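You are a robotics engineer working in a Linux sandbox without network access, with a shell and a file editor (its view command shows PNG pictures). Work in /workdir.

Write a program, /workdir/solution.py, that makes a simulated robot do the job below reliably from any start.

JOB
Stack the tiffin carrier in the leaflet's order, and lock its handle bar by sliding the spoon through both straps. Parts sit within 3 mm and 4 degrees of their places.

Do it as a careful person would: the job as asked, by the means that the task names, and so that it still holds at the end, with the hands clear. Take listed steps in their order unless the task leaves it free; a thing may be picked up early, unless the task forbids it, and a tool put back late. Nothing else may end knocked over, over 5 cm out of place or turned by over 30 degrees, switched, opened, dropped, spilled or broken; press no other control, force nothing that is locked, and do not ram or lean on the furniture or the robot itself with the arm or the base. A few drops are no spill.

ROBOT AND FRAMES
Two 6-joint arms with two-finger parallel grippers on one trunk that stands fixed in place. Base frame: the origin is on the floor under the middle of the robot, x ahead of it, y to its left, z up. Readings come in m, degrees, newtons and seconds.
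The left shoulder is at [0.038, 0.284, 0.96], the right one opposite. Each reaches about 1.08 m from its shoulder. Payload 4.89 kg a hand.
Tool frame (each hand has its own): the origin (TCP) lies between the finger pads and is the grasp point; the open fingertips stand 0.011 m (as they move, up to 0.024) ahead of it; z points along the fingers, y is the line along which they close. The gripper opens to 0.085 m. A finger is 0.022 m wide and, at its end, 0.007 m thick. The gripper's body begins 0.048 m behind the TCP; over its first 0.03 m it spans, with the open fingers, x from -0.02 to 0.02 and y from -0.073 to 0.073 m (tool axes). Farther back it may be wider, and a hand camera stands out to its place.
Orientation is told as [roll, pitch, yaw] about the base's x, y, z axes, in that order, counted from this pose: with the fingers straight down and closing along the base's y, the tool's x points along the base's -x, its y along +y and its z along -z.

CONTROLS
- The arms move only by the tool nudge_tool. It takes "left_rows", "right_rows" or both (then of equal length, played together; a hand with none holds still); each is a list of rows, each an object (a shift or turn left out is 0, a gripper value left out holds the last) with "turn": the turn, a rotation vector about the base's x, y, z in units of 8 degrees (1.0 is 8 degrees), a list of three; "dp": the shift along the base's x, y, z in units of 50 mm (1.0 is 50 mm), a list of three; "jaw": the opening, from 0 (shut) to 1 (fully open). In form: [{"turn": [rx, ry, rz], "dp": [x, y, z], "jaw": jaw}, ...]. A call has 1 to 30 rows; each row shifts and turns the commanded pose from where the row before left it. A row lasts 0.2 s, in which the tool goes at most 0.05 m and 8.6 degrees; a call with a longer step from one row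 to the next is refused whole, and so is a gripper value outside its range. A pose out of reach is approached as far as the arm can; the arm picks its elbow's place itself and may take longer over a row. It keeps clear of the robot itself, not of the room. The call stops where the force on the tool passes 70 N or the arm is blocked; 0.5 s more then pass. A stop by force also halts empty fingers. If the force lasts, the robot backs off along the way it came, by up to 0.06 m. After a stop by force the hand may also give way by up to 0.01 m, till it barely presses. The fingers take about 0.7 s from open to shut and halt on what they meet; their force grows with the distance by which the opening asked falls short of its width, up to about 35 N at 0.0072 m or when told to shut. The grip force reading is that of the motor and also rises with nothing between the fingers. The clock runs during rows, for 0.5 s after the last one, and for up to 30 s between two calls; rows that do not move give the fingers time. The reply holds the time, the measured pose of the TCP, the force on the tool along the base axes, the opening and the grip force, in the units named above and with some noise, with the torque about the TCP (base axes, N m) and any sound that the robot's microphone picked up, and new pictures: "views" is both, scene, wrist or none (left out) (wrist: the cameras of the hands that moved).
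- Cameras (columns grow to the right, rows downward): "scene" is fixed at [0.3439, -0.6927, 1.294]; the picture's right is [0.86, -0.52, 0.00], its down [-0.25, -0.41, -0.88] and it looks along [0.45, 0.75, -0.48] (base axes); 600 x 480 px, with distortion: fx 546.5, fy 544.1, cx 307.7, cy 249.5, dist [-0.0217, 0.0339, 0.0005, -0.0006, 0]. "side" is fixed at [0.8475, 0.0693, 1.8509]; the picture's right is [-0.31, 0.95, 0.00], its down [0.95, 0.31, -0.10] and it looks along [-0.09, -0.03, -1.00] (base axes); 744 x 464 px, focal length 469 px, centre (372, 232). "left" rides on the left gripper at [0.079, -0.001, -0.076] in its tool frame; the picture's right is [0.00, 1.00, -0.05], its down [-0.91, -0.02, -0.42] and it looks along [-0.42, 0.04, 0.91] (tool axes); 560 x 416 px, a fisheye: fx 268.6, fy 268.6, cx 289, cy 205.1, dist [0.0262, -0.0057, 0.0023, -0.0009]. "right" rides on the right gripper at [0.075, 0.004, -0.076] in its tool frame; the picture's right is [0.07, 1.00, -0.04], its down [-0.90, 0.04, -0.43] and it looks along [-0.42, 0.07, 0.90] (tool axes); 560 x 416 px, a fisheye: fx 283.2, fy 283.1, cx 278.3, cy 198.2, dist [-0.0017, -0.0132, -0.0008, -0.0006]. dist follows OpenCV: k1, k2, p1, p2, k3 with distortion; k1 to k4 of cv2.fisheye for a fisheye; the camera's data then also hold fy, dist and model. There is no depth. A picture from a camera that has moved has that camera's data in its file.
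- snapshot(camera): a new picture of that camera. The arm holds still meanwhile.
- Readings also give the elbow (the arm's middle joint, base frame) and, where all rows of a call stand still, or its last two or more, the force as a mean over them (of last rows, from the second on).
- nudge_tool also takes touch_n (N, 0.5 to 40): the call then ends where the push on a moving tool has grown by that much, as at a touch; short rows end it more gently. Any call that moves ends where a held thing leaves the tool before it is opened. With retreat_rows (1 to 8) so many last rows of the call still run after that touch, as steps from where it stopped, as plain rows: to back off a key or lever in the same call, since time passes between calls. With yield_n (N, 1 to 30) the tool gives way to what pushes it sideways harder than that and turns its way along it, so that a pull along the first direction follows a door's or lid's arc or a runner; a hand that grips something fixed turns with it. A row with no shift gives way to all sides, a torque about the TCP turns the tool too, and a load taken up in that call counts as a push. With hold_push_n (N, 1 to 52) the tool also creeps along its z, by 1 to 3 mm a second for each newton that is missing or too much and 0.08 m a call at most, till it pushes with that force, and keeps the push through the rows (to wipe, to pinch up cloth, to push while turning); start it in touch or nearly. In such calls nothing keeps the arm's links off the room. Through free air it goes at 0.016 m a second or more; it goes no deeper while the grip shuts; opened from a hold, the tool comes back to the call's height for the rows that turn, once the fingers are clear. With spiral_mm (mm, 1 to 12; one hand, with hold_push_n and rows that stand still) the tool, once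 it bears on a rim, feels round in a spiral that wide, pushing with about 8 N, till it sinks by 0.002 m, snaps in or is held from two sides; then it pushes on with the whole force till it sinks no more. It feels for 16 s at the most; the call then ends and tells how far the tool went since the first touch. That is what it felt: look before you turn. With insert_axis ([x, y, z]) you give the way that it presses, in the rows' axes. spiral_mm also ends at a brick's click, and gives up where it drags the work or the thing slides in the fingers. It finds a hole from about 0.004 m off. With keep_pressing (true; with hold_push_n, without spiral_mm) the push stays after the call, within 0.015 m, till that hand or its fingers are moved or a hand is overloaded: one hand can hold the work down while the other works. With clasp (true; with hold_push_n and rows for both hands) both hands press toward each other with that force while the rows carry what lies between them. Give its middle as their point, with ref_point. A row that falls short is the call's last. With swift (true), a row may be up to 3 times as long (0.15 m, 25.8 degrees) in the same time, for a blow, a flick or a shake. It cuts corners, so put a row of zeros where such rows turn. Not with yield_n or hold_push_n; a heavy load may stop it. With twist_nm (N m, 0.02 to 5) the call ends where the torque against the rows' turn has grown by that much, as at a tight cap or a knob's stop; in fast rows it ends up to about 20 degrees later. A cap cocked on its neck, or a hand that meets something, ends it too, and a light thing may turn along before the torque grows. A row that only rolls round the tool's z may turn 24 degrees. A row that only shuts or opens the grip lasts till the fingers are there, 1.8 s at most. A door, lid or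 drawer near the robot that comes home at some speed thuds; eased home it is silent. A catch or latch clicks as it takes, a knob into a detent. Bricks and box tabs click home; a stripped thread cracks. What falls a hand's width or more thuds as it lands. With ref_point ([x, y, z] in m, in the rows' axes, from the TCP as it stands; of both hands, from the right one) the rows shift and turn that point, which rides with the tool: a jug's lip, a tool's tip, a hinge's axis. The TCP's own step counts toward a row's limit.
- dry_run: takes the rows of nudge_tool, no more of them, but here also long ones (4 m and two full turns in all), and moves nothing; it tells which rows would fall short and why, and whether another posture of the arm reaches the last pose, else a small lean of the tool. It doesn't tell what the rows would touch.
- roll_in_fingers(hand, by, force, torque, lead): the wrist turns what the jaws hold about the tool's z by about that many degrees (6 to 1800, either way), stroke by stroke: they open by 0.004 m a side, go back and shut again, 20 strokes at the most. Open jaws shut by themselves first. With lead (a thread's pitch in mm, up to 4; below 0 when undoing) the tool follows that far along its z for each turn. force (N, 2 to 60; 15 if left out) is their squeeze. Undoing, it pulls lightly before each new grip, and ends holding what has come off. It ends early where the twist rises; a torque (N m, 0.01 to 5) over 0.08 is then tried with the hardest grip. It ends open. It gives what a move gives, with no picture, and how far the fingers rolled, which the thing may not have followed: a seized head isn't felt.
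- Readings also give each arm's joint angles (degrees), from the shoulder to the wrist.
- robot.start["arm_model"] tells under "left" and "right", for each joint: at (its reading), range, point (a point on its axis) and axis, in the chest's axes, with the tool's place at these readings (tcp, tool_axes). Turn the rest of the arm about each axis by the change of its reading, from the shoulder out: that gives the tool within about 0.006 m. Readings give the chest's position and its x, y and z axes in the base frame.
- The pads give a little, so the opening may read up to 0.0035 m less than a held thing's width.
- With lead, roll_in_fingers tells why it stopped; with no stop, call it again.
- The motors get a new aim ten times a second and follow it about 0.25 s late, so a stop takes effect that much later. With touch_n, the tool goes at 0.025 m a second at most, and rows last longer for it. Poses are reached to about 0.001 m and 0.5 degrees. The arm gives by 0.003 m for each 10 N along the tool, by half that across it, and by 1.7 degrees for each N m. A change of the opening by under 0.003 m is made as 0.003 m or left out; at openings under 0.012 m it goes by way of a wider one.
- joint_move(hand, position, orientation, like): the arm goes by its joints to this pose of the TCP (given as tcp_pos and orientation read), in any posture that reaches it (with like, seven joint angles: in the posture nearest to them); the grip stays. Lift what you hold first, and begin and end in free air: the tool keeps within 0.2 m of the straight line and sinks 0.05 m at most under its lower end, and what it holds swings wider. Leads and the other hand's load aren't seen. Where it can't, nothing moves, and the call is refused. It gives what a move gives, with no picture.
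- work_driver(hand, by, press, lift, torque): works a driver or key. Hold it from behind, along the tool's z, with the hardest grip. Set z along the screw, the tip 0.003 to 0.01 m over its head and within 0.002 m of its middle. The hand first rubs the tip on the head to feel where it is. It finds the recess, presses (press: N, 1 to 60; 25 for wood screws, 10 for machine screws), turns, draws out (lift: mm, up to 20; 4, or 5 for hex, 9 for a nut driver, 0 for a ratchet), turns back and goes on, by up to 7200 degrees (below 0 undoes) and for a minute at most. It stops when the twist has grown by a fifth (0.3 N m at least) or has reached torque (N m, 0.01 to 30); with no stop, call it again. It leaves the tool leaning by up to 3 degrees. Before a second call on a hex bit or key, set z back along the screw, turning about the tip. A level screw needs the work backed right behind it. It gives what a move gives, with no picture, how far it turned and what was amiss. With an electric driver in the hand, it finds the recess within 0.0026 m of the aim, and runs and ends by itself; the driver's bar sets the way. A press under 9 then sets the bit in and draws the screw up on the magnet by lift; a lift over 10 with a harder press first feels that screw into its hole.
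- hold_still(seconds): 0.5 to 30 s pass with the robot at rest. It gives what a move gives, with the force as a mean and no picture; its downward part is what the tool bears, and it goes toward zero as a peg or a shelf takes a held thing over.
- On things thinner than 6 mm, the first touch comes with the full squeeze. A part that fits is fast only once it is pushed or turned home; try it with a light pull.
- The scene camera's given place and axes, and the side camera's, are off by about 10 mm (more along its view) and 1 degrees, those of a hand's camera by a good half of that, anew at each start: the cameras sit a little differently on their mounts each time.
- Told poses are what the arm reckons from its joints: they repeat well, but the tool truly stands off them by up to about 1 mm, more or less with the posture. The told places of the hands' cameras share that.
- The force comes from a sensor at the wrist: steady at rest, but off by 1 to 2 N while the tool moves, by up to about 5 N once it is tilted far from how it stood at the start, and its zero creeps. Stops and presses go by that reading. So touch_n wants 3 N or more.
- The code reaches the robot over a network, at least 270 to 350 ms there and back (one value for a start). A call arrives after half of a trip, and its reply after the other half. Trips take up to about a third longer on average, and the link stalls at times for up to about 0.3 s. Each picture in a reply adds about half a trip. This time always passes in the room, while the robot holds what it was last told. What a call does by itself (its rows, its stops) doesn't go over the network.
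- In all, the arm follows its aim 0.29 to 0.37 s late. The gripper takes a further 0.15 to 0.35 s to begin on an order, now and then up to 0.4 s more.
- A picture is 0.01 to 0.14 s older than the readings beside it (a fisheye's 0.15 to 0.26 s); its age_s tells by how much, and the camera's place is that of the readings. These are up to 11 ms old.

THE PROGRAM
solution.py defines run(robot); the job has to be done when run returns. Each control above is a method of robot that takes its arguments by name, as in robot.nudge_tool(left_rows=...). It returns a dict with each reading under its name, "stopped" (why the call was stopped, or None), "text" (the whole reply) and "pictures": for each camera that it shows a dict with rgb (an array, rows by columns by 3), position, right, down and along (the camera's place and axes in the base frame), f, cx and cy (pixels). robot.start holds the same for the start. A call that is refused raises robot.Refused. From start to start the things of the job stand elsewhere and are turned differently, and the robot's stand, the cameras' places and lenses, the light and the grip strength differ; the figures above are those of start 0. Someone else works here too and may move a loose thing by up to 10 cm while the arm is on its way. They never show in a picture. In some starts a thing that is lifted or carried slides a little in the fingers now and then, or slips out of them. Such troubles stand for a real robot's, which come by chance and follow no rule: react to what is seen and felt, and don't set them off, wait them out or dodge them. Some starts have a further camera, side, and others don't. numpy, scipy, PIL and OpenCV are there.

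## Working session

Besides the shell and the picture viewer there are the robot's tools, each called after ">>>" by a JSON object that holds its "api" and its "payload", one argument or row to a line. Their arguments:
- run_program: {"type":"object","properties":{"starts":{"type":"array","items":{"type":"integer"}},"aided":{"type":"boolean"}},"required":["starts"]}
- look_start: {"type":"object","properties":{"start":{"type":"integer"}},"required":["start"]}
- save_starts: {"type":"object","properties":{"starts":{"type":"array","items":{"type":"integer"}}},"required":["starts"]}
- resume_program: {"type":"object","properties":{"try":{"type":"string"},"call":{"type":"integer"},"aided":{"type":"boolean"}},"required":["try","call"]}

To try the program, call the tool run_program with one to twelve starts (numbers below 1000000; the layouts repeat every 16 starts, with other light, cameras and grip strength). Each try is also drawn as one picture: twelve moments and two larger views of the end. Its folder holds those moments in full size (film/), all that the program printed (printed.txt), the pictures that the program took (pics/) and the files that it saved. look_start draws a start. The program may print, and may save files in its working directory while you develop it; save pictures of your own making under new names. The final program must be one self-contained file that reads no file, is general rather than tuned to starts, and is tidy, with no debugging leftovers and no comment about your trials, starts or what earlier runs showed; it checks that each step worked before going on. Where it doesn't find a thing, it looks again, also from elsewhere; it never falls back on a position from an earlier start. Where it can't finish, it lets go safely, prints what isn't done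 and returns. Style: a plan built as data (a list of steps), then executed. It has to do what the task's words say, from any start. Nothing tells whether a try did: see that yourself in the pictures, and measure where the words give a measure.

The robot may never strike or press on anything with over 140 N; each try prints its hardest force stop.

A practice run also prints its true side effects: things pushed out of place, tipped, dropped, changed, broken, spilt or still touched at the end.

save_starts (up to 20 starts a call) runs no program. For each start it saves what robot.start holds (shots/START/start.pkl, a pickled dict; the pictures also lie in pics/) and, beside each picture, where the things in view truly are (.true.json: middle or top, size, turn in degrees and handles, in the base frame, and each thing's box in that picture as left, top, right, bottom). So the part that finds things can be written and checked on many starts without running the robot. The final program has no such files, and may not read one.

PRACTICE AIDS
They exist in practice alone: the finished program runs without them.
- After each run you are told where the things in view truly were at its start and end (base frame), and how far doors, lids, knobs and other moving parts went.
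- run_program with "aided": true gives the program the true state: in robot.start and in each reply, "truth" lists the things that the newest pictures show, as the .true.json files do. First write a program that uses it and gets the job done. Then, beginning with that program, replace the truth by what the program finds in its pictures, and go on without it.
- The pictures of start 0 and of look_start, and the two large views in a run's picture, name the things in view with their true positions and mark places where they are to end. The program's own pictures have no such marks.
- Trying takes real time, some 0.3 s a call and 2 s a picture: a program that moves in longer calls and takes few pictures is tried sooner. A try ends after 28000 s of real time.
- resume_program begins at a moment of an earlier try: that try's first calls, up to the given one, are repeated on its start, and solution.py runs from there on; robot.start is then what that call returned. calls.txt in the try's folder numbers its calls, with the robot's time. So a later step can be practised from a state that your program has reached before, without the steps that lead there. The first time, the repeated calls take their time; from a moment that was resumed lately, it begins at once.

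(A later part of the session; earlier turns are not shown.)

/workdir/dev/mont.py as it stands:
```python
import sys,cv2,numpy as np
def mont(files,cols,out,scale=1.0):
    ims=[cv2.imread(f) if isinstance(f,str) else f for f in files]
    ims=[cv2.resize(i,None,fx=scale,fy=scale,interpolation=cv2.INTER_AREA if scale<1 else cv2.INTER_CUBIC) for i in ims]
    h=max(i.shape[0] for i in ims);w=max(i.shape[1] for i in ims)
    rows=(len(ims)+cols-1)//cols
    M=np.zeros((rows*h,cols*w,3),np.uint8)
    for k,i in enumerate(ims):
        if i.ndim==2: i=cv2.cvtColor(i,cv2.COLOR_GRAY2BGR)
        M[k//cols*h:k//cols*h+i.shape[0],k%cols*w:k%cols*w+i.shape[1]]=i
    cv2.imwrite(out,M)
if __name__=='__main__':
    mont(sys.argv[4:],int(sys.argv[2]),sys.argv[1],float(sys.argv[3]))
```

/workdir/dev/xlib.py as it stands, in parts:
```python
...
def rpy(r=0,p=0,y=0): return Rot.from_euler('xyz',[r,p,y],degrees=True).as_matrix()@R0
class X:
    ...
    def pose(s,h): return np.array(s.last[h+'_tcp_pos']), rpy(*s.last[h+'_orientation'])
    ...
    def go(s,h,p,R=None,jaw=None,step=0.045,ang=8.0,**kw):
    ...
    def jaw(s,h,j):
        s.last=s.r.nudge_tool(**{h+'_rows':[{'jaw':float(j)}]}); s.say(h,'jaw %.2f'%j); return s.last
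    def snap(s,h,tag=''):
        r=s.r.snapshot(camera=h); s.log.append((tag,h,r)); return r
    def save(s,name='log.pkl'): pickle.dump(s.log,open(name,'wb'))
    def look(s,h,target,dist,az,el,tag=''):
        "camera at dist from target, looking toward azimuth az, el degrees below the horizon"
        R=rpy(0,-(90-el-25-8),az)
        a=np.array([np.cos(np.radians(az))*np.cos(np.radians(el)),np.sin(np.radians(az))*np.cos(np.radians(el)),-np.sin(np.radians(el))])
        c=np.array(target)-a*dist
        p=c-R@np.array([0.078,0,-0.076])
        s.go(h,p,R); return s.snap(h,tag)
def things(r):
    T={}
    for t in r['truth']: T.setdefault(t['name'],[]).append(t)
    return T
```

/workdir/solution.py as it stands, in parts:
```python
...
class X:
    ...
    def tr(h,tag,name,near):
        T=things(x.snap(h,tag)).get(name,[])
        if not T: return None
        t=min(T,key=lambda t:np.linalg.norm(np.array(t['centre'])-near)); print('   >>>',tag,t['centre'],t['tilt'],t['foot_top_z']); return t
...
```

```bash
cd /workdir; grep '>>>\|^jaw\|^hold\|stopped' runs/005_start0/printed.txt | cut -c1-175; python3 - <<'E'
import sys,pickle; sys.path.insert(0,'dev')
from mont import mont
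L=pickle.load(open('runs/005_start0/log.pkl','rb'))
mont([l[2]['pictures'][l[1]]['rgb'][::-1,::-1,::-1] for l in L if l[0] in('inlift2','side')]+[L[-4][2]['pictures']['left']['rgb'][::-1,::-1,::-1]],3,'dev/m1.png',1.1)
E
```

```text
jaw 0.72 ->t 9.5 [0.8445, 0.3801, 0.7681] [0.1, 0.1, -90.0] F [0.1, -0.3, 1.9] T [0.02, -0.01, 0.02] gap 0.0611 0.1  []
go [0.844  0.38   0.7658] ->t 11.0 [0.8447, 0.3801, 0.7681] [0.1, 0.1, -90.0] F [-0.1, -0.1, 1.3] T [0.01, -0.05, 0.01] gap 0.0611 0.0 stopped in row 1 (left hand): the force 
jaw 0.76 ->t 12.9 [0.8447, 0.3801, 0.768] [0.1, 0.1, -90.0] F [0.0, 0.0, 0.1] T [0.0, 0.0, 0.01] gap 0.0644 0.2  []
jaw 0.80 ->t 14.8 [0.8447, 0.3801, 0.7679] [0.1, 0.1, -90.0] F [0.0, -0.1, 0.4] T [0.01, -0.01, 0.01] gap 0.0683 0.1  []
jaw 0.82 ->t 16.0 [0.8447, 0.3801, 0.7679] [0.1, 0.1, -90.0] F [0.1, 0.0, 0.5] T [-0.01, 0.01, 0.01] gap 0.0683 0.1  []
   >>> in0.82 [0.845, 0.38, 0.751] 0 [0.746, 0.756]
   >>> inlift [0.845, 0.38, 0.812] 0 [0.807, 0.818]
hold ->t 35.2 [0.8446, 0.3802, 0.8291] [-0.2, -0.1, -89.9] F [0.3, 0.0, 0.2] T [0.01, 0.05, 0.0] gap 0.0683 0.1  []
   >>> inlift2 [0.845, 0.38, 0.812] 0 [0.807, 0.818]
jaw 0.65 ->t 41.4 [0.8453, 0.3802, 0.769] [0.5, 0.0, -89.9] F [1.1, 0.8, 5.7] T [-0.06, -0.22, 0.02] gap 0.0541 2.3  []
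   >>> free [0.842, 0.38, 0.75] 0 [0.745, 0.755]
jaw 0.72 ->t 49.1 [0.8422, 0.3796, 0.768] [0.1, 0.0, -89.9] F [0.3, 0.3, 1.8] T [-0.06, 0.04, 0.0] gap 0.0611 0.0  []
jaw 0.76 ->t 52.2 [0.8425, 0.3796, 0.7672] [0.1, -0.1, -89.9] F [-0.2, 1.2, 3.0] T [-0.17, 0.06, 0.0] gap 0.0647 0.0  []
jaw 0.80 ->t 54.1 [0.8427, 0.3798, 0.7662] [0.0, -0.1, -89.9] F [0.1, 0.8, 2.9] T [-0.12, 0.09, 0.03] gap 0.0686 0.0  []
jaw 0.84 ->t 56.0 [0.8426, 0.3797, 0.7654] [0.0, 0.0, -89.9] F [0.6, 0.6, 0.7] T [-0.09, 0.12, 0.0] gap 0.0729 0.1  []
jaw 0.88 ->t 57.9 [0.8426, 0.3797, 0.7653] [0.0, 0.0, -89.9] F [0.7, 0.9, -0.1] T [-0.13, 0.1, 0.0] gap 0.0759 0.1  []
jaw 0.92 ->t 59.8 [0.8426, 0.3797, 0.7652] [0.0, 0.0, -89.9] F [0.4, 0.8, 0.3] T [-0.13, 0.07, 0.0] gap 0.0795 0.0  []
jaw 0.96 ->t 61.7 [0.8427, 0.3797, 0.7651] [0.0, 0.0, -89.9] F [0.8, 0.9, 0.1] T [-0.14, 0.13, 0.0] gap 0.0832 0.2  []
jaw 1.00 ->t 63.6 [0.8428, 0.3797, 0.7656] [0.0, 0.0, -89.9] F [1.2, 0.5, 0.8] T [-0.07, 0.2, -0.01] gap 0.0851 0.2  []
   >>> in1.00 [0.834, 0.38, 0.75] 0 [0.745, 0.755]
   >>> inlift [0.834, 0.38, 0.75] 0 [0.745, 0.755]
hold ->t 82.6 [0.8423, 0.3796, 0.8297] [0.0, 0.3, -89.8] F [0.6, 0.8, 0.3] T [-0.13, 0.08, -0.01] gap 0.0851 0.1  []
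   >>> inlift2 [0.834, 0.38, 0.75] 0 [0.745, 0.755]
jaw 0.65 ->t 88.6 [0.8429, 0.3801, 0.767] [-0.2, 0.0, -89.8] F [0.6, 0.7, 1.4] T [-0.09, 0.06, 0.01] gap 0.0551 0.2  []
   >>> free [0.824, 0.38, 0.75] 0 [0.745, 0.755]
jaw 0.00 ->t 96.1 [0.7818, 0.38, 0.7784] [-0.1, 0.0, -89.8] F [-0.3, 0.7, 5.0] T [-0.12, 0.0, -0.01] gap 0.0 25.3  []
   >>> pinch0.003 [0.82, 0.376, 0.762] 18 [0.738, 0.786]
stopped in row 3 (left hand): the held thing left the tool; the commanded pose is now the measured one
go [0.781  0.38   0.8361] ->t 98.0 [0.7818, 0.3799, 0.804] [-0.1, 0.0, -89.8] F [0.7, 0.5, 0.5] T [-0.08, 0.1, -0.01] gap 0.0 25.8 stopped in row 3 (left hand): the held thing
   >>> lift [0.822, 0.375, 0.75] 0 [0.745, 0.755]
hold ->t 107.3 [0.7818, 0.3799, 0.8041] [-0.2, 0.0, -89.8] F [0.4, 0.2, 0.4] T [-0.03, 0.05, -0.01] gap 0.0 25.2  []
   >>> lift2 [0.822, 0.375, 0.75] 0 [0.745, 0.755]
go [0.781  0.38   0.7761] ->t 110.3 [0.7819, 0.3805, 0.7792] [-0.1, 0.0, -89.8] F [0.1, 0.2, 1.8] T [0.02, -0.03, 0.01] gap 0.0 25.0 stopped in row 6 (left hand): the force on
jaw 0.25 ->t 111.9 [0.7817, 0.3804, 0.7793] [-0.2, 0.0, -89.8] F [-0.4, 0.1, 1.2] T [-0.05, -0.02, 0.0] gap 0.0208 0.5  []
   >>> free [0.812, 0.375, 0.75] 0 [0.745, 0.755]
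jaw 0.00 ->t 118.1 [0.7692, 0.3751, 0.7742] [-0.1, 0.0, -89.8] F [0.6, 0.7, 1.8] T [-0.09, 0.03, 0.04] gap 0.0076 35.1  []
   >>> pinch0.005 [0.812, 0.375, 0.75] 0 [0.744, 0.755]
   >>> lift [0.8, 0.375, 0.785] 40 [0.742, 0.827]
hold ->t 130.1 [0.7692, 0.375, 0.8338] [-0.2, 0.0, -89.8] F [0.1, 0.5, 0.1] T [-0.08, 0.03, -0.03] gap 0.0059 32.9  []
   >>> lift2 [0.8, 0.375, 0.784] 41 [0.741, 0.827]
jaw 0.25 ->t 135.7 [0.7691, 0.375, 0.7742] [0.2, -0.1, -89.9] F [0.4, 0.2, 0.7] T [-0.06, 0.06, 0.02] gap 0.0211 0.1  []
   >>> free [0.812, 0.375, 0.75] 0 [0.745, 0.755]
jaw 0.07 ->t 142.0 [0.7691, 0.3754, 0.7745] [0.2, -0.1, -89.8] F [-0.2, -0.4, 1.4] T [0.06, -0.07, 0.0] gap 0.0076 26.3  []
   >>> pinch0.005 [0.812, 0.375, 0.75] 0 [0.744, 0.755]
   >>> lift [0.8, 0.375, 0.785] 40 [0.742, 0.827]
hold ->t 154.0 [0.769, 0.3753, 0.8342] [0.2, -0.1, -89.8] F [-0.1, 0.6, -0.3] T [-0.11, 0.01, -0.02] gap 0.0059 24.0  []
   >>> lift2 [0.799, 0.375, 0.784] 41 [0.741, 0.827]
jaw 0.25 ->t 159.7 [0.7693, 0.3752, 0.7739] [0.0, 0.2, -89.8] F [0.3, 0.3, 1.2] T [-0.07, 0.03, 0.0] gap 0.0215 0.0  []
   >>> free [0.812, 0.375, 0.75] 0 [0.745, 0.755]
jaw 0.00 ->t 166.0 [0.7693, 0.3754, 0.7717] [0.2, 0.2, -89.8] F [0.1, 0.2, 1.6] T [-0.07, -0.11, 0.03] gap 0.0076 34.8  []
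   >>> pinch0.008 [0.812, 0.375, 0.75] 0 [0.745, 0.755]
   >>> lift [0.804, 0.375, 0.789] 32 [0.752, 0.825]
hold ->t 178.3 [0.7689, 0.3752, 0.8311] [0.0, 0.2, -89.8] F [-0.4, 0.2, 0.1] T [-0.05, -0.04, -0.02] gap 0.0063 33.9  []
   >>> lift2 [0.804, 0.375, 0.788] 32 [0.752, 0.825]
```

View /workdir/dev/m1.png

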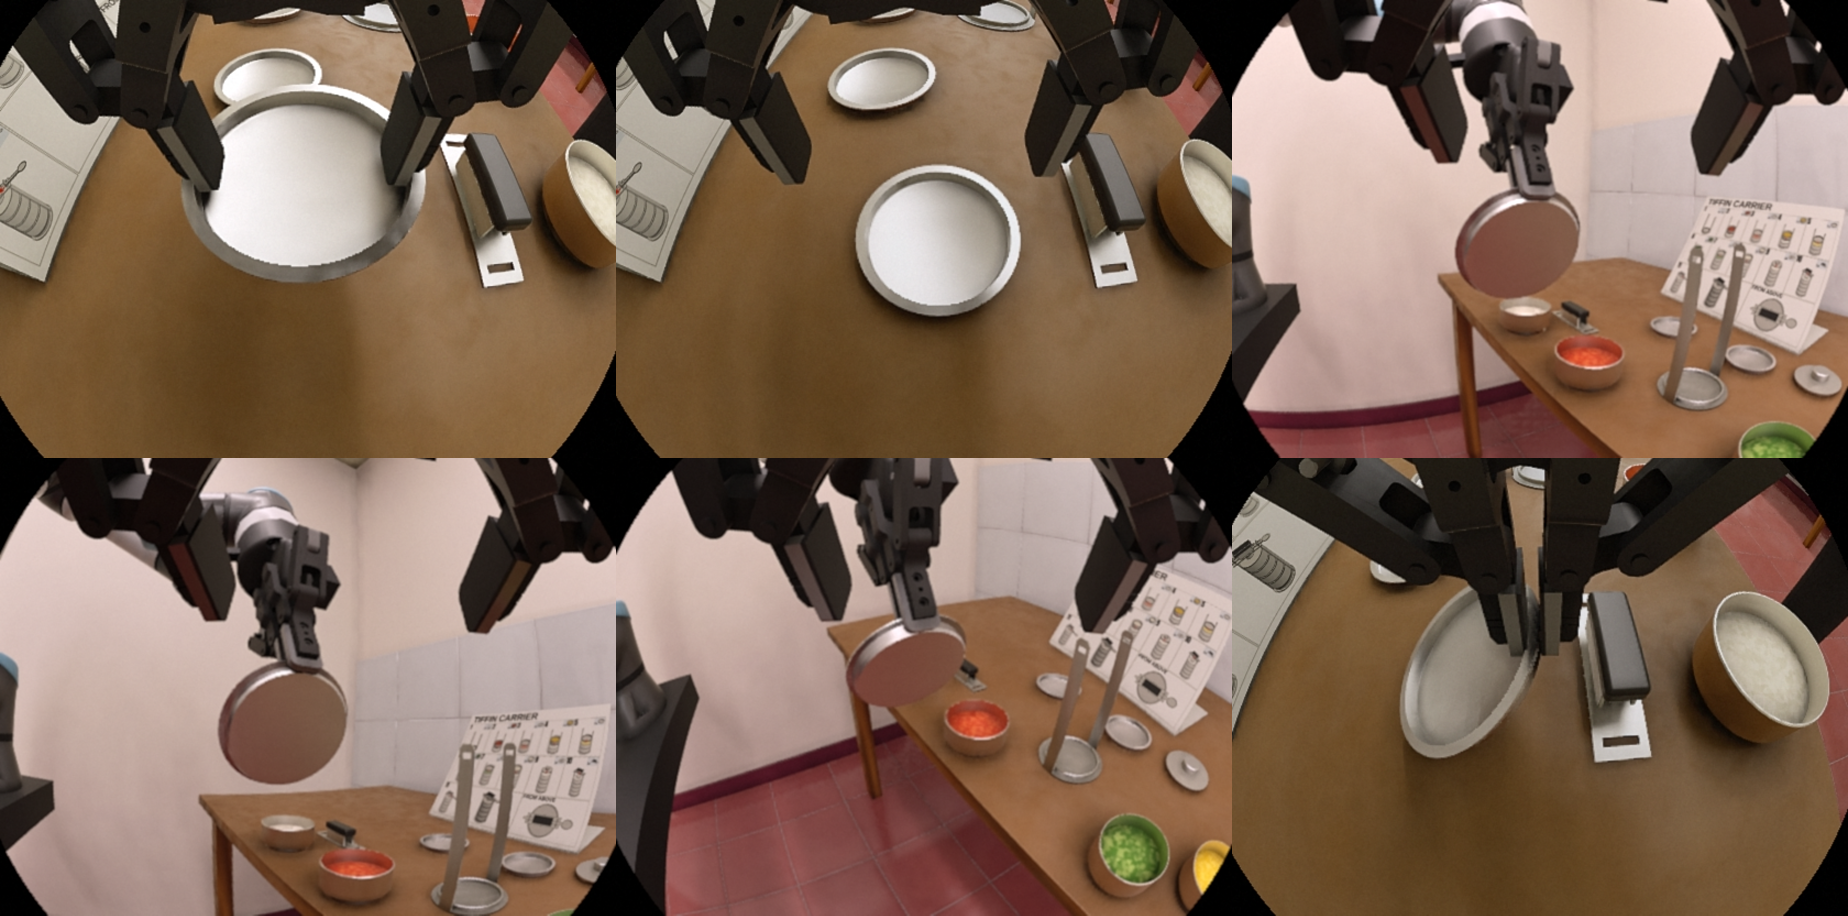

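```bash
cd /workdir; cat dev/xlib.py - > solution.py <<'E'
def run(robot):
    x=X(robot); Z=0.7443; h='left'; name='tiffin carrier frame'
    def fr(tag):
        t=things(x.last)[name][0]; print('   >>>',tag,t['centre'],t['yaw'],t['tilt'],t['foot_top_z'],'tcp-frame',np.round(x.pose(h)[0]-t['centre'],4)); return np.array(t['centre'][:2]),t['yaw']
    x.go(h,[0.5,0.1,1.0],rpy(),jaw=0.8)
    x.go('right',[0.5,-0.25,1.05],rpy(0,0,90))
    x.look('right',[0.5,0.1,1.07],0.25,90,0,'side')
    x.go(h,[0.5,0.1,1.0],rpy(0,0,-90)); x.snap('right','side')
    x.go(h,[0.5,0.1,1.0],rpy(0,0,-45)); x.snap('right','side')
    x.go(h,[0.5,0.06,1.07],rpy(-90,0,0)); x.snap('right','side')
    x.go('right',[0.5,-0.25,1.05],rpy(0,0,0))
    x.go(h,[0.5,0.1,1.0],rpy())
    x.snap('scene')
    c,yaw=fr('start')
    for psi in (-35,-45,-55):
        R=rpy(0,0,psi+(yaw+90)%180-90)
        x.go(h,[*c,1.0],R,jaw=0.8)
        x.go(h,[*c,0.804],R,step=0.005,touch_n=4); fr('down %d'%psi)
        x.go(h,[c[0]+0.012,c[1],0.804],R,step=0.002); fr('+12')
        x.go(h,[c[0]-0.012,c[1],0.804],R,step=0.002); fr('-12')
        x.go(h,[c[0],c[1],0.804],R,step=0.002); c,yaw=fr('0')
        x.go(h,[*c,0.804],R,step=0.002)
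        x.go(h,[*c,1.0],R,step=0.01); c,yaw=fr('out')
    x.save()
E
```

```text
(no output)
```

>>> {"api": "run_program", "payload": {
  "starts": [0],
  "aided": true
}}

```text
start 0: the program ran to its end; ended at 105 s after 37 calls; force stops 0; side effects: none; picture: runs/006_start0/film.png
truly, at the start (base frame, m): tiffin carrier frame middle [0.748, 0.074, 0.842], turned 179.0 degrees; tomato rice tier middle [0.641, 0.178, 0.766], turned -81.0 degrees; divider plate middle [0.877, 0.23, 0.75], turned -90.0 degrees; lemon rice tier middle [0.741, -0.207, 0.766], turned -96.0 degrees; divider plate middle [0.844, 0.38, 0.75], turned -149.0 degrees; green beans tier middle [0.673, -0.095, 0.766], turned -20.0 degrees; divider plate middle [0.887, 0.057, 0.75], turned 178.0 degrees; curd rice tier middle [0.628, 0.368, 0.766], turned 33.0 degrees; tiffin carrier lid middle [0.913, -0.072, 0.756], turned 101.0 degrees; handle bar middle [0.726, 0.354, 0.762], turned 93.0 degrees; locking spoon middle [0.857, -0.336, 0.767], turned -153.0 degrees
truly, at the end (base frame, m): tiffin carrier frame middle [0.747, 0.074, 0.842], turned 179.0 degrees; tomato rice tier middle [0.641, 0.178, 0.766], turned -81.0 degrees; divider plate middle [0.877, 0.23, 0.75], turned -90.0 degrees; lemon rice tier middle [0.741, -0.207, 0.766], turned -96.0 degrees; divider plate middle [0.844, 0.38, 0.75], turned -149.0 degrees; green beans tier middle [0.673, -0.095, 0.766], turned -20.0 degrees; divider plate middle [0.887, 0.057, 0.75], turned 178.0 degrees; curd rice tier middle [0.628, 0.368, 0.766], turned 33.0 degrees; tiffin carrier lid middle [0.913, -0.072, 0.756], turned 101.0 degrees; handle bar middle [0.726, 0.354, 0.762], turned 93.0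 degrees; locking spoon middle [0.857, -0.336, 0.767], turned -153.0 degrees; tiffin carrier leaflet middle [1.106, 0.194, 0.878], turned -97.0 degrees
2] -179.0 0 [0.745, 0.94] tcp-frame [ 0.0004 -0.0007 -0.0389]
go [0.76  0.074 0.804] ->t 66.2 [0.7602, 0.0736, 0.8039] [0.0, -0.1, -43.8] F [0.1, 0.6, 0.5] T [-0.12, 0.03, -0.02] gap 0.0683 0.1  []
   >>> +12 [0.75, 0.074, 0.842] -179.0 0 [0.745, 0.94] tcp-frame [ 0.0102 -0.0004 -0.0381]
go [0.736 0.074 0.804] ->t 69.8 [0.7373, 0.074, 0.8037] [0.0, 0.0, -43.8] F [0.6, 0.1, 0.4] T [0.0, 0.09, 0.01] gap 0.0683 0.1  []
   >>> -12 [0.748, 0.074, 0.842] -179.0 0 [0.745, 0.94] tcp-frame [-0.0107  0.     -0.0383]
go [0.748 0.074 0.804] ->t 72.2 [0.7487, 0.0738, 0.8037] [0.0, 0.0, -43.8] F [-0.3, 0.1, 0.8] T [-0.04, -0.03, 0.0] gap 0.0683 0.0  []
   >>> 0 [0.748, 0.074, 0.842] -179.0 0 [0.745, 0.94] tcp-frame [ 0.0007 -0.0002 -0.0383]
go [0.748 0.074 0.804] ->t 73.4 [0.7486, 0.0738, 0.8039] [0.0, 0.0, -43.8] F [-0.5, 0.2, 0.7] T [-0.05, -0.06, 0.0] gap 0.0683 0.0  []
go [0.748 0.074 1.   ] ->t 78.5 [0.7487, 0.0738, 0.9995] [0.0, -0.1, -43.8] F [-0.4, 0.9, -0.4] T [-0.15, -0.05, 0.01] gap 0.0683 0.1  []
   >>> out [0.748, 0.074, 0.842] -179.0 0 [0.745, 0.94] tcp-frame [ 0.0007 -0.0002  0.1575]
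go [0.748 0.074 1.   ] ->t 79.9 [0.7488, 0.0737, 0.9994] [0.0, 0.0, -54.0] F [0.9, 0.5, 0.5] T [-0.1, 0.12, -0.01] gap 0.0683 0.0  []
go [0.748 0.074 0.804] ->t 89.9 [0.7488, 0.0734, 0.8038] [0.0, 0.0, -54.0] F [0.1, 0.0, 0.3] T [-0.02, 0.02, 0.01] gap 0.0683 0.0  []
   >>> down -55 [0.748, 0.074, 0.842] -179.0 0 [0.745, 0.94] tcp-frame [ 0.0008 -0.0006 -0.0382]
go [0.76  0.074 0.804] ->t 92.3 [0.7606, 0.0732, 0.8039] [0.0, 0.0, -54.0] F [-0.1, 0.4, 0.6] T [-0.08, -0.03, 0.02] gap 0.0683 0.1  []
   >>> +12 [0.753, 0.074, 0.842] 180.0 0 [0.745, 0.94] tcp-frame [ 0.0076 -0.0008 -0.0381]
go [0.736 0.074 0.804] ->t 95.9 [0.7377, 0.0736, 0.8037] [0.0, 0.0, -54.0] F [0.5, 0.5, 0.3] T [-0.08, 0.07, 0.0] gap 0.0683 0.1  []
   >>> -12 [0.747, 0.074, 0.842] 179.0 0 [0.745, 0.94] tcp-frame [-0.0093 -0.0004 -0.0383]
go [0.748 0.074 0.804] ->t 98.3 [0.7491, 0.0742, 0.8038] [0.0, 0.0, -54.0] F [0.5, 0.5, 0.6] T [-0.09, 0.06, -0.01] gap 0.0683 0.1  []
   >>> 0 [0.747, 0.074, 0.842] 179.0 0 [0.745, 0.94] tcp-frame [ 0.0021  0.0002 -0.0382]
go [0.747 0.074 0.804] ->t 99.6 [0.7486, 0.0733, 0.8038] [0.0, 0.0, -54.0] F [0.0, 0.4, 0.9] T [-0.06, -0.02, 0.0] gap 0.0683 0.1  []
go [0.747 0.074 1.   ] ->t 104.6 [0.7478, 0.074, 0.9997] [0.0, 0.0, -54.0] F [0.1, -0.2, -0.1] T [0.04, 0.02, -0.04] gap 0.0683 0.0  []
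   >>> out [0.747, 0.074, 0.842] 179.0 0 [0.745, 0.94] tcp-frame [0.0008 0.     0.1577]
```

```bash
cd /workdir; grep '>>>\|stopped\|SHORT' runs/006_start0/printed.txt | cut -c1-175; python3 - <<'E'
import sys,pickle; sys.path.insert(0,'dev')
from mont import mont
L=pickle.load(open('runs/006_start0/log.pkl','rb'))
mont([l[2]['pictures'][l[1]]['rgb'][::-1,::-1,::-1][100:400,170:450] for l in L if l[0] in('side',)],4,'dev/m1.png',1.6)
E
```

```text
SHORT 0.0851
   >>> start [0.748, 0.074, 0.842] 179.0 0 [0.744, 0.94] tcp-frame [-0.2482 -0.0136  0.226 ]
   >>> down -35 [0.748, 0.074, 0.842] 179.0 0 [0.744, 0.94] tcp-frame [-0.0006  0.     -0.0387]
   >>> +12 [0.751, 0.074, 0.842] -179.0 0 [0.744, 0.94] tcp-frame [ 0.0087 -0.0004 -0.0378]
   >>> -12 [0.748, 0.074, 0.842] -179.0 0 [0.745, 0.94] tcp-frame [-0.0115 -0.0006 -0.0381]
   >>> 0 [0.748, 0.074, 0.842] -179.0 0 [0.745, 0.94] tcp-frame [ 0.0002  0.     -0.0381]
   >>> out [0.748, 0.074, 0.842] -179.0 0 [0.745, 0.94] tcp-frame [1.000e-04 0.000e+00 1.575e-01]
   >>> down -45 [0.748, 0.074, 0.842] -179.0 0 [0.745, 0.94] tcp-frame [ 0.0004 -0.0007 -0.0389]
   >>> +12 [0.75, 0.074, 0.842] -179.0 0 [0.745, 0.94] tcp-frame [ 0.0102 -0.0004 -0.0381]
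   >>> -12 [0.748, 0.074, 0.842] -179.0 0 [0.745, 0.94] tcp-frame [-0.0107  0.     -0.0383]
   >>> 0 [0.748, 0.074, 0.842] -179.0 0 [0.745, 0.94] tcp-frame [ 0.0007 -0.0002 -0.0383]
   >>> out [0.748, 0.074, 0.842] -179.0 0 [0.745, 0.94] tcp-frame [ 0.0007 -0.0002  0.1575]
   >>> down -55 [0.748, 0.074, 0.842] -179.0 0 [0.745, 0.94] tcp-frame [ 0.0008 -0.0006 -0.0382]
   >>> +12 [0.753, 0.074, 0.842] 180.0 0 [0.745, 0.94] tcp-frame [ 0.0076 -0.0008 -0.0381]
   >>> -12 [0.747, 0.074, 0.842] 179.0 0 [0.745, 0.94] tcp-frame [-0.0093 -0.0004 -0.0383]
   >>> 0 [0.747, 0.074, 0.842] 179.0 0 [0.745, 0.94] tcp-frame [ 0.0021  0.0002 -0.0382]
   >>> out [0.747, 0.074, 0.842] 179.0 0 [0.745, 0.94] tcp-frame [0.0008 0.     0.1577]
```

View /workdir/dev/m1.png

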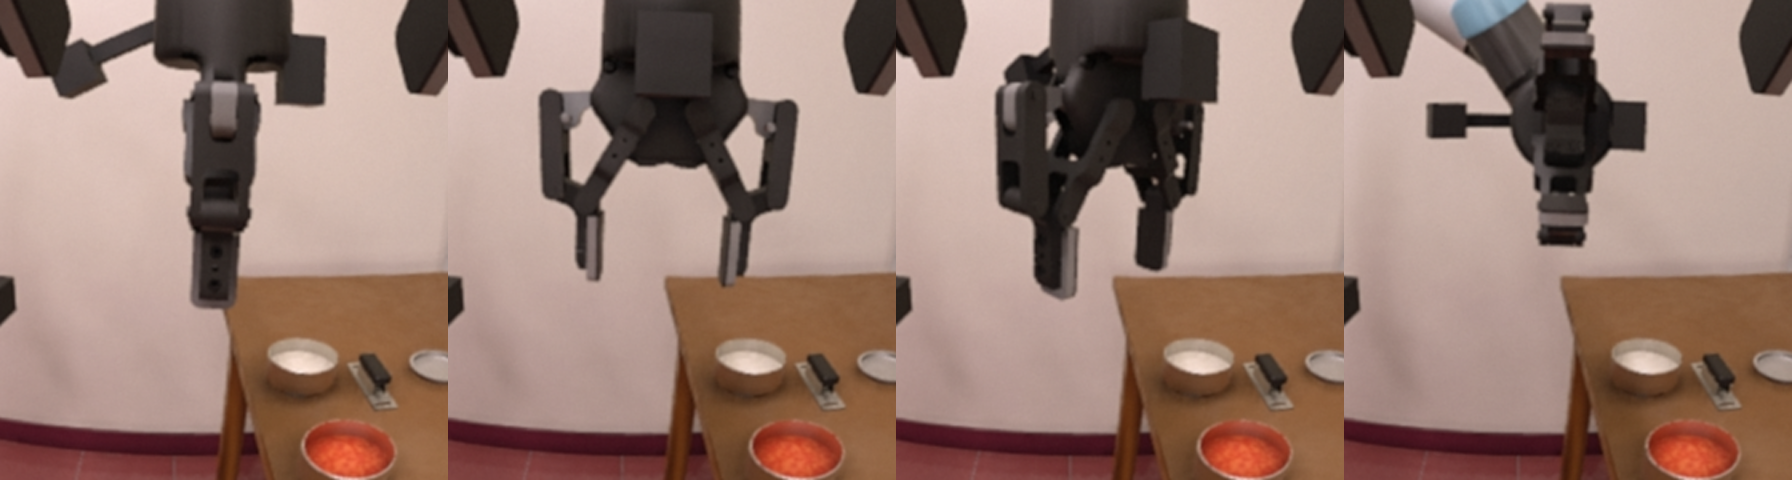

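```bash
cd /workdir; python3 - <<'E'
s=open('runs/004_start0/solution.py').read()
a=s.index("        sg=1 if h=='left' else -1")
new='''        if H<0.02:
            R=rpy(0,0,-45); c=np.array(c)
            x.go(h,[0.75,0.25,1.0],R,jaw=0.7)
            x.go(h,[*(c-[0.06,-0.06]),0.98],R); x.go(h,[*c,0.82],R); tr(h,'pre',name,[*c,Z])
            x.go(h,[*c,0.775],R,step=0.02); x.go(h,[*c,0.765],R,step=0.001,touch_n=3)
            z=x.pose(h)[0][2]; x.go(h,[*c,z-0.001],R,jaw=0.8); x.jaw(h,0.8); tr(h,'grip',name,[*c,Z])
            x.go(h,[*c,0.83],R,step=0.01); x.go(h,[0.8,0.2,0.83],R,step=0.03); x.go(h,[0.7,0.2,0.95],R,step=0.03)
            x.go(h,[F[0]-0.1,F[1]+0.05,0.98],R,step=0.03)
            x.go(h,[*F,0.98],R,step=0.03); t=tr(h,'over',name,[*F,1]); off=x.pose(h)[0][:2]-t['centre'][:2]
            x.go(h,[*(F+off),0.97],R); x.go(h,[*(F+off),0.94],R,step=0.002,touch_n=3); tr(h,'in',name,[*F,1])
            x.go(h,[*(F+off),top+0.03],R,step=0.01); tr(h,'low',name,[*F,top])
            x.go(h,[*(F+off),top+0.005],R,step=0.001,touch_n=3); tr(h,'down',name,[*F,top])
            z=x.pose(h)[0][2]; x.go(h,[*(F+off),z+0.002],R,jaw=0.7); x.jaw(h,0.7)
            x.go(h,[*(F+off),z+0.05],R,step=0.01); t=tr(h,'placed',name,[*F,top]); top=t['foot_top_z'][1]
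            x.go(h,[*(F+off),1.0],R,step=0.02); f=tr(h,'frame','tiffin carrier frame',[0,0,0]); F=np.array(f['centre'][:2])
            x.go(h,home[h],rpy(),jaw=1)
            continue
'''
s=s[:a]+new+s[a:]
s=open('dev/xlib.py').read()+s[s.index('def run('):]
open('solution.py','w').write(s)
E
```

```text
(no output)
```

>>> {"api": "run_program", "payload": {
  "starts": [0],
  "aided": true
}}

```text
start 0: the program ran to its end; ended at 441 s after 241 calls; force stops 0; side effects: none; picture: runs/007_start0/film.png
truly, at the start (base frame, m): tiffin carrier frame middle [0.748, 0.074, 0.842], turned 179.0 degrees; tomato rice tier middle [0.641, 0.178, 0.766], turned -81.0 degrees; divider plate middle [0.877, 0.23, 0.75], turned -90.0 degrees; lemon rice tier middle [0.741, -0.207, 0.766], turned -96.0 degrees; divider plate middle [0.844, 0.38, 0.75], turned -149.0 degrees; green beans tier middle [0.673, -0.095, 0.766], turned -20.0 degrees; divider plate middle [0.887, 0.057, 0.75], turned 178.0 degrees; curd rice tier middle [0.628, 0.368, 0.766], turned 33.0 degrees; tiffin carrier lid middle [0.913, -0.072, 0.756], turned 101.0 degrees; handle bar middle [0.726, 0.354, 0.762], turned 93.0 degrees; locking spoon middle [0.857, -0.336, 0.767], turned -153.0 degrees
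truly, at the end (base frame, m): tiffin carrier frame middle [0.761, 0.011, 0.842], turned -91.0 degrees; tomato rice tier middle [0.761, 0.011, 0.769], turned -81.0 degrees; divider plate middle [0.76, 0.011, 0.788], turned -90.0 degrees; lemon rice tier middle [0.76, 0.012, 0.806], turned -97.0 degrees; divider plate middle [0.761, 0.012, 0.825], turned -148.0 degrees; green beans tier middle [0.761, 0.011, 0.844], turned -19.0 degrees; divider plate middle [0.761, 0.01, 0.862], turned 178.0 degrees; curd rice tier middle [0.763, 0.011, 0.881], turned 33.0 degrees; tiffin carrier lid middle [0.762, 0.011, 0.908], turned 101.0 degrees; handle bar middle [0.762, 0.01, 0.937], turned 89.0 degrees; locking spoon middle [0.857, -0.336, 0.767], turned -153.0 degrees; wooden spoon rest middle [0.864, -0.335, 0.755], turned -171.0 degrees
], 'yaw': 89.0, 'tilt': 0, 'foot_top_z': [0.92, 0.954]}
go [0.761 0.161 1.02 ] ->t 428.5 [0.7623, 0.1604, 1.0201] [0.1, -0.2, -90.9] F [0.0, -0.2, 0.1] T [0.02, -0.02, 0.0] gap 0.0851 0.1  []
go [0.761  0.0806 0.956 ] ->t 430.9 [0.7621, 0.0798, 0.9568] [-0.1, -51.9, -89.6] F [-0.5, -0.5, 0.0] T [0.01, -0.08, 0.07] gap 0.0851 0.1  []
go [0.6  0.15 1.02] ->t 435.1 [0.6014, 0.1489, 1.0205] [0.1, -0.1, -0.1] F [0.1, 0.1, 0.0] T [-0.01, 0.01, 0.0] gap 0.0851 0.0  []
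go [0.6996 0.011  0.9495] ->t 437.5 [0.7008, 0.0096, 0.9491] [-0.1, -51.6, 0.2] F [-1.1, -0.9, 1.0] T [0.04, 0.02, 0.11] gap 0.0851 0.1  []
go [0.55 0.3  1.02] ->t 440.7 [0.5505, 0.2983, 1.0202] [0.0, -0.3, 0.1] F [0.5, -0.2, 0.6] T [0.01, 0.05, 0.0] gap 0.0851 0.1  []
[{'name': 'tiffin carrier frame', 'centre': [0.761, 0.011, 0.842], 'size': [0.102, 0.102, 0.195], 'yaw': -91.0, 'tilt': 0, 'foot_top_z': [0.744, 0.94]}, {'name': 'tomato rice tier', 'centre': [0.761, 0.011, 0.769], 'size': [0.091, 0.091, 0.044], 'yaw': -81.0, 'tilt': 0, 'foot_top_z': [0.747, 0.791]}, {'name': 'divider plate', 'centre': [0.76, 0.011, 0.788], 'size': [0.093, 0.093, 0.01], 'yaw': -90.0, 'tilt': 0, 'foot_top_z': [0.782, 0.793]}, {'name': 'lemon rice tier', 'centre': [0.76, 0.012, 0.806], 'size': [0.091, 0.091, 0.044], 'yaw': -97.0, 'tilt': 0, 'foot_top_z': [0.785, 0.828]}, {'name': 'divider plate', 'centre': [0.761, 0.012, 0.825], 'size': [0.093, 0.093, 0.01], 'yaw': -148.0, 'tilt': 0, 'foot_top_z': [0.82, 0.83]}, {'name': 'green beans tier', 'centre': [0.761, 0.011, 0.844], 'size': [0.091, 0.091, 0.044], 'yaw': -19.0, 'tilt': 0, 'foot_top_z': [0.822, 0.866]}, {'name': 'divider plate', 'centre': [0.761, 0.01, 0.862], 'size': [0.093, 0.093, 0.01], 'yaw': 178.0, 'tilt': 0, 'foot_top_z': [0.857, 0.867]}, {'name': 'curd rice tier', 'centre': [0.763, 0.011, 0.881], 'size': [0.091, 0.091, 0.044], 'yaw': 33.0, 'tilt': 0, 'foot_top_z': [0.859, 0.903]}, {'name': 'tiffin carrier lid', 'centre': [0.762, 0.011, 0.908], 'size': [0.093, 0.093, 0.024], 'yaw': 101.0, 'tilt': 0, 'foot_top_z': [0.896, 0.92]}, {'name': 'handle bar', 'centre': [0.762, 0.01, 0.937], 'size': [0.12, 0.032, 0.034], 'yaw': 89.0, 'tilt': 0, 'foot_top_z': [0.92, 0.954]}, {'name': 'locking spoon', 'centre': [0.857, -0.336, 0.767], 'size':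 [0.175, 0.028, 0.007], 'yaw': -153.0, 'tilt': 0, 'foot_top_z': [0.763, 0.77]}, {'name': 'wooden spoon rest', 'centre': [0.864, -0.335, 0.755], 'size': [0.125, 0.042, 0.022], 'yaw': -171.0, 'tilt': 0, 'foot_top_z': [0.744, 0.766]}]
```

```bash
cd /workdir; grep "^grip\|^over\|^in \|^down\|^placed\|^frame\|stopped\|SHORT" runs/007_start0/printed.txt | sed "s/'size.*'yaw'/yaw/; s/'name': //; s/^go.*->//; s/ T \[.*//" | cut -c1-130 | head -90
```

```text
t 16.4 [0.7596, -0.0384, 0.9352] [0.2, 0.0, -1.2] F [-0.2, 0.5, -1.0]
frame {'tiffin carrier frame', 'centre': [0.761, 0.011, 0.842], yaw: -91.0, 'tilt': 0, 'foot_top_z': [0.745, 0.94]}
over {'tomato rice tier', 'centre': [0.76, 0.011, 0.828], yaw: -81.0, 'tilt': 0, 'foot_top_z': [0.806, 0.85]}
t 70.1 [0.7162, 0.0107, 0.8017] [0.1, -0.2, -90.0] F [0.5, 0.9, 1.8]
down {'tomato rice tier', 'centre': [0.76, 0.011, 0.769], yaw: -81.0, 'tilt': 0, 'foot_top_z': [0.747, 0.791]}
placed {'tomato rice tier', 'centre': [0.76, 0.011, 0.769], yaw: -81.0, 'tilt': 0, 'foot_top_z': [0.747, 0.791]}
frame {'tiffin carrier frame', 'centre': [0.761, 0.011, 0.842], yaw: -91.0, 'tilt': 0, 'foot_top_z': [0.745, 0.94]}
t 95.6 [0.8769, 0.2308, 0.7684] [0.2, 0.0, -44.9] F [0.1, 0.1, 1.3]
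grip {'divider plate', 'centre': [0.877, 0.231, 0.75], yaw: -90.0, 'tilt': 0, 'foot_top_z': [0.745, 0.756]}
over {'divider plate', 'centre': [0.76, 0.011, 0.962], yaw: -90.0, 'tilt': 0, 'foot_top_z': [0.957, 0.968]}
in {'divider plate', 'centre': [0.76, 0.012, 0.923], yaw: -90.0, 'tilt': 0, 'foot_top_z': [0.917, 0.928]}
t 124.7 [0.7594, 0.012, 0.8044] [0.1, 0.0, -45.0] F [0.5, 0.6, 1.3]
down {'divider plate', 'centre': [0.76, 0.012, 0.788], yaw: -90.0, 'tilt': 0, 'foot_top_z': [0.783, 0.793]}
placed {'divider plate', 'centre': [0.762, 0.013, 0.788], yaw: -90.0, 'tilt': 0, 'foot_top_z': [0.782, 0.793]}
frame {'tiffin carrier frame', 'centre': [0.761, 0.012, 0.842], yaw: -91.0, 'tilt': 0, 'foot_top_z': [0.744, 0.94]}
over {'lemon rice tier', 'centre': [0.761, 0.014, 0.828], yaw: -97.0, 'tilt': 0, 'foot_top_z': [0.806, 0.851]}
t 163.9 [0.7165, 0.0139, 0.8391] [-0.1, 0.1, 90.3] F [0.3, -0.1, 0.9]
down {'lemon rice tier', 'centre': [0.761, 0.013, 0.807], yaw: -97.0, 'tilt': 0, 'foot_top_z': [0.785, 0.828]}
placed {'lemon rice tier', 'centre': [0.761, 0.013, 0.807], yaw: -97.0, 'tilt': 0, 'foot_top_z': [0.785, 0.828]}
frame {'tiffin carrier frame', 'centre': [0.761, 0.012, 0.842], yaw: -91.0, 'tilt': 0, 'foot_top_z': [0.744, 0.94]}
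t 190.5 [0.8427, 0.3815, 0.7687] [-0.2, -0.2, -45.1] F [0.2, 0.3, 0.8]
grip {'divider plate', 'centre': [0.845, 0.38, 0.751], yaw: -149.0, 'tilt': 1, 'foot_top_z': [0.744, 0.757]}
over {'divider plate', 'centre': [0.761, 0.012, 0.962], yaw: -149.0, 'tilt': 1, 'foot_top_z': [0.956, 0.969]}
in {'divider plate', 'centre': [0.759, 0.013, 0.922], yaw: -149.0, 'tilt': 2, 'foot_top_z': [0.916, 0.929]}
t 219.6 [0.7578, 0.0145, 0.8416] [-0.1, 0.0, -45.1] F [0.0, 0.2, 1.3]
down {'divider plate', 'centre': [0.759, 0.013, 0.825], yaw: -149.0, 'tilt': 0, 'foot_top_z': [0.82, 0.831]}
placed {'divider plate', 'centre': [0.758, 0.012, 0.825], yaw: -149.0, 'tilt': 0, 'foot_top_z': [0.82, 0.83]}
frame {'tiffin carrier frame', 'centre': [0.761, 0.012, 0.842], yaw: -91.0, 'tilt': 0, 'foot_top_z': [0.744, 0.94]}
over {'green beans tier', 'centre': [0.762, 0.013, 0.863], yaw: -19.0, 'tilt': 0, 'foot_top_z': [0.841, 0.886]}
t 258.2 [0.7172, 0.0132, 0.876] [-0.1, 0.2, 90.3] F [-0.1, -0.5, 1.1]
down {'green beans tier', 'centre': [0.762, 0.013, 0.844], yaw: -19.0, 'tilt': 0, 'foot_top_z': [0.822, 0.866]}
placed {'green beans tier', 'centre': [0.762, 0.013, 0.844], yaw: -19.0, 'tilt': 0, 'foot_top_z': [0.822, 0.866]}
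frame {'tiffin carrier frame', 'centre': [0.761, 0.012, 0.842], yaw: -91.0, 'tilt': 0, 'foot_top_z': [0.744, 0.94]}
SHORT _force: 0.0
t 286.2 [0.888, 0.0563, 0.7686] [0.0, -0.1, -45.1] F [-0.5, -0.1, 1.4]
grip {'divider plate', 'centre': [0.887, 0.057, 0.751], yaw: 178.0, 'tilt': 1, 'foot_top_z': [0.744, 0.757]}
over {'divider plate', 'centre': [0.761, 0.012, 0.963], yaw: 178.0, 'tilt': 1, 'foot_top_z': [0.957, 0.969]}
in {'divider plate', 'centre': [0.761, 0.012, 0.923], yaw: 178.0, 'tilt': 1, 'foot_top_z': [0.916, 0.929]}
t 314.3 [0.7621, 0.0108, 0.8791] [0.0, -0.1, -45.1] F [-0.3, 0.6, 1.6]
down {'divider plate', 'centre': [0.762, 0.011, 0.862], yaw: 178.0, 'tilt': 0, 'foot_top_z': [0.857, 0.868]}
placed {'divider plate', 'centre': [0.761, 0.01, 0.862], yaw: 178.0, 'tilt': 0, 'foot_top_z': [0.857, 0.868]}
frame {'tiffin carrier frame', 'centre': [0.761, 0.011, 0.842], yaw: -91.0, 'tilt': 0, 'foot_top_z': [0.744, 0.94]}
over {'curd rice tier', 'centre': [0.762, 0.011, 0.901], yaw: 33.0, 'tilt': 0, 'foot_top_z': [0.879, 0.924]}
t 353.5 [0.7185, 0.0097, 0.9138] [0.2, -0.1, -89.8] F [0.1, 0.5, 1.6]
down {'curd rice tier', 'centre': [0.763, 0.01, 0.881], yaw: 33.0, 'tilt': 0, 'foot_top_z': [0.859, 0.903]}
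placed {'curd rice tier', 'centre': [0.763, 0.01, 0.881], yaw: 33.0, 'tilt': 0, 'foot_top_z': [0.859, 0.903]}
frame {'tiffin carrier frame', 'centre': [0.761, 0.011, 0.842], yaw: -91.0, 'tilt': 0, 'foot_top_z': [0.744, 0.94]}
SHORT right_gripper_force: 34.6
over {'tiffin carrier lid', 'centre': [0.762, 0.01, 0.974], yaw: 101.0, 'tilt': 0, 'foot_top_z': [0.962, 0.987]}
t 392.8 [0.761, 0.0121, 0.9335] [-0.1, 0.2, 90.1] F [0.1, -0.2, 1.0]
down {'tiffin carrier lid', 'centre': [0.762, 0.011, 0.908], yaw: 101.0, 'tilt': 0, 'foot_top_z': [0.896, 0.92]}
placed {'tiffin carrier lid', 'centre': [0.762, 0.011, 0.908], yaw: 101.0, 'tilt': 0, 'foot_top_z': [0.896, 0.92]}
over {'handle bar', 'centre': [0.763, 0.011, 0.97], yaw: 89.0, 'tilt': 0, 'foot_top_z': [0.952, 0.987]}
t 422.5 [0.7619, 0.0096, 0.9657] [0.1, 0.0, -90.9] F [0.1, -0.3, 1.8]
down {'handle bar', 'centre': [0.762, 0.01, 0.937], yaw: 89.0, 'tilt': 0, 'foot_top_z': [0.92, 0.954]}
placed {'handle bar', 'centre': [0.762, 0.01, 0.937], yaw: 89.0, 'tilt': 0, 'foot_top_z': [0.92, 0.954]}
```

```bash
cd /workdir; python3 - <<'E'
import sys,pickle; sys.path.insert(0,'dev')
from mont import mont
L=pickle.load(open('runs/007_start0/log.pkl','rb'))
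print([(i,l[0],l[1][0]) for i,l in enumerate(L)])
g=lambda i:L[i][2]['pictures'][L[i][1]]['rgb'][::-1,::-1,::-1]
n=len(L)
mont([g(i) for i in (1,2,13,n-11,n-6,n-4,n-3,n-2,n-13)],3,'dev/m1.png',1.1)
E
```

```text
[(0, 'frame', 'l'), (1, 'base', 'l'), (2, 'strap', 'l'), (3, 'pre', 'l'), (4, 'lookpose', 'l'), (5, 'preins', 'l'), (6, 'over', 'l'), (7, 'down', 'l'), (8, 'placed', 'l'), (9, 'frame', 'l'), (10, 'pre', 'l'), (11, 'grip', 'l'), (12, 'over', 'l'), (13, 'in', 'l'), (14, 'low', 'l'), (15, 'down', 'l'), (16, 'placed', 'l'), (17, 'frame', 'l'), (18, 'pre', 'r'), (19, 'lookpose', 'r'), (20, 'preins', 'r'), (21, 'over', 'r'), (22, 'down', 'r'), (23, 'placed', 'r'), (24, 'frame', 'r'), (25, 'pre', 'l'), (26, 'grip', 'l'), (27, 'over', 'l'), (28, 'in', 'l'), (29, 'low', 'l'), (30, 'down', 'l'), (31, 'placed', 'l'), (32, 'frame', 'l'), (33, 'pre', 'r'), (34, 'lookpose', 'r'), (35, 'preins', 'r'), (36, 'over', 'r'), (37, 'down', 'r'), (38, 'placed', 'r'), (39, 'frame', 'r'), (40, 'pre', 'l'), (41, 'grip', 'l'), (42, 'over', 'l'), (43, 'in', 'l'), (44, 'low', 'l'), (45, 'down', 'l'), (46, 'placed', 'l'), (47, 'frame', 'l'), (48, 'pre', 'l'), (49, 'lookpose', 'l'), (50, 'preins', 'l'), (51, 'over', 'l'), (52, 'down', 'l'), (53, 'placed', 'l'), (54, 'frame', 'l'), (55, 'pre', 'r'), (56, 'over', 'r'), (57, 'down', 'r'), (58, 'placed', 'r'), (59, 'pre', 'l'), (60, 'over', 'l'), (61, 'barover', 'l'), (62, 'down', 'l'), (63, 'placed', 'l'), (64, 'strap', 'l'), (65, 'side', 'l'), (66, '', 's')]
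```

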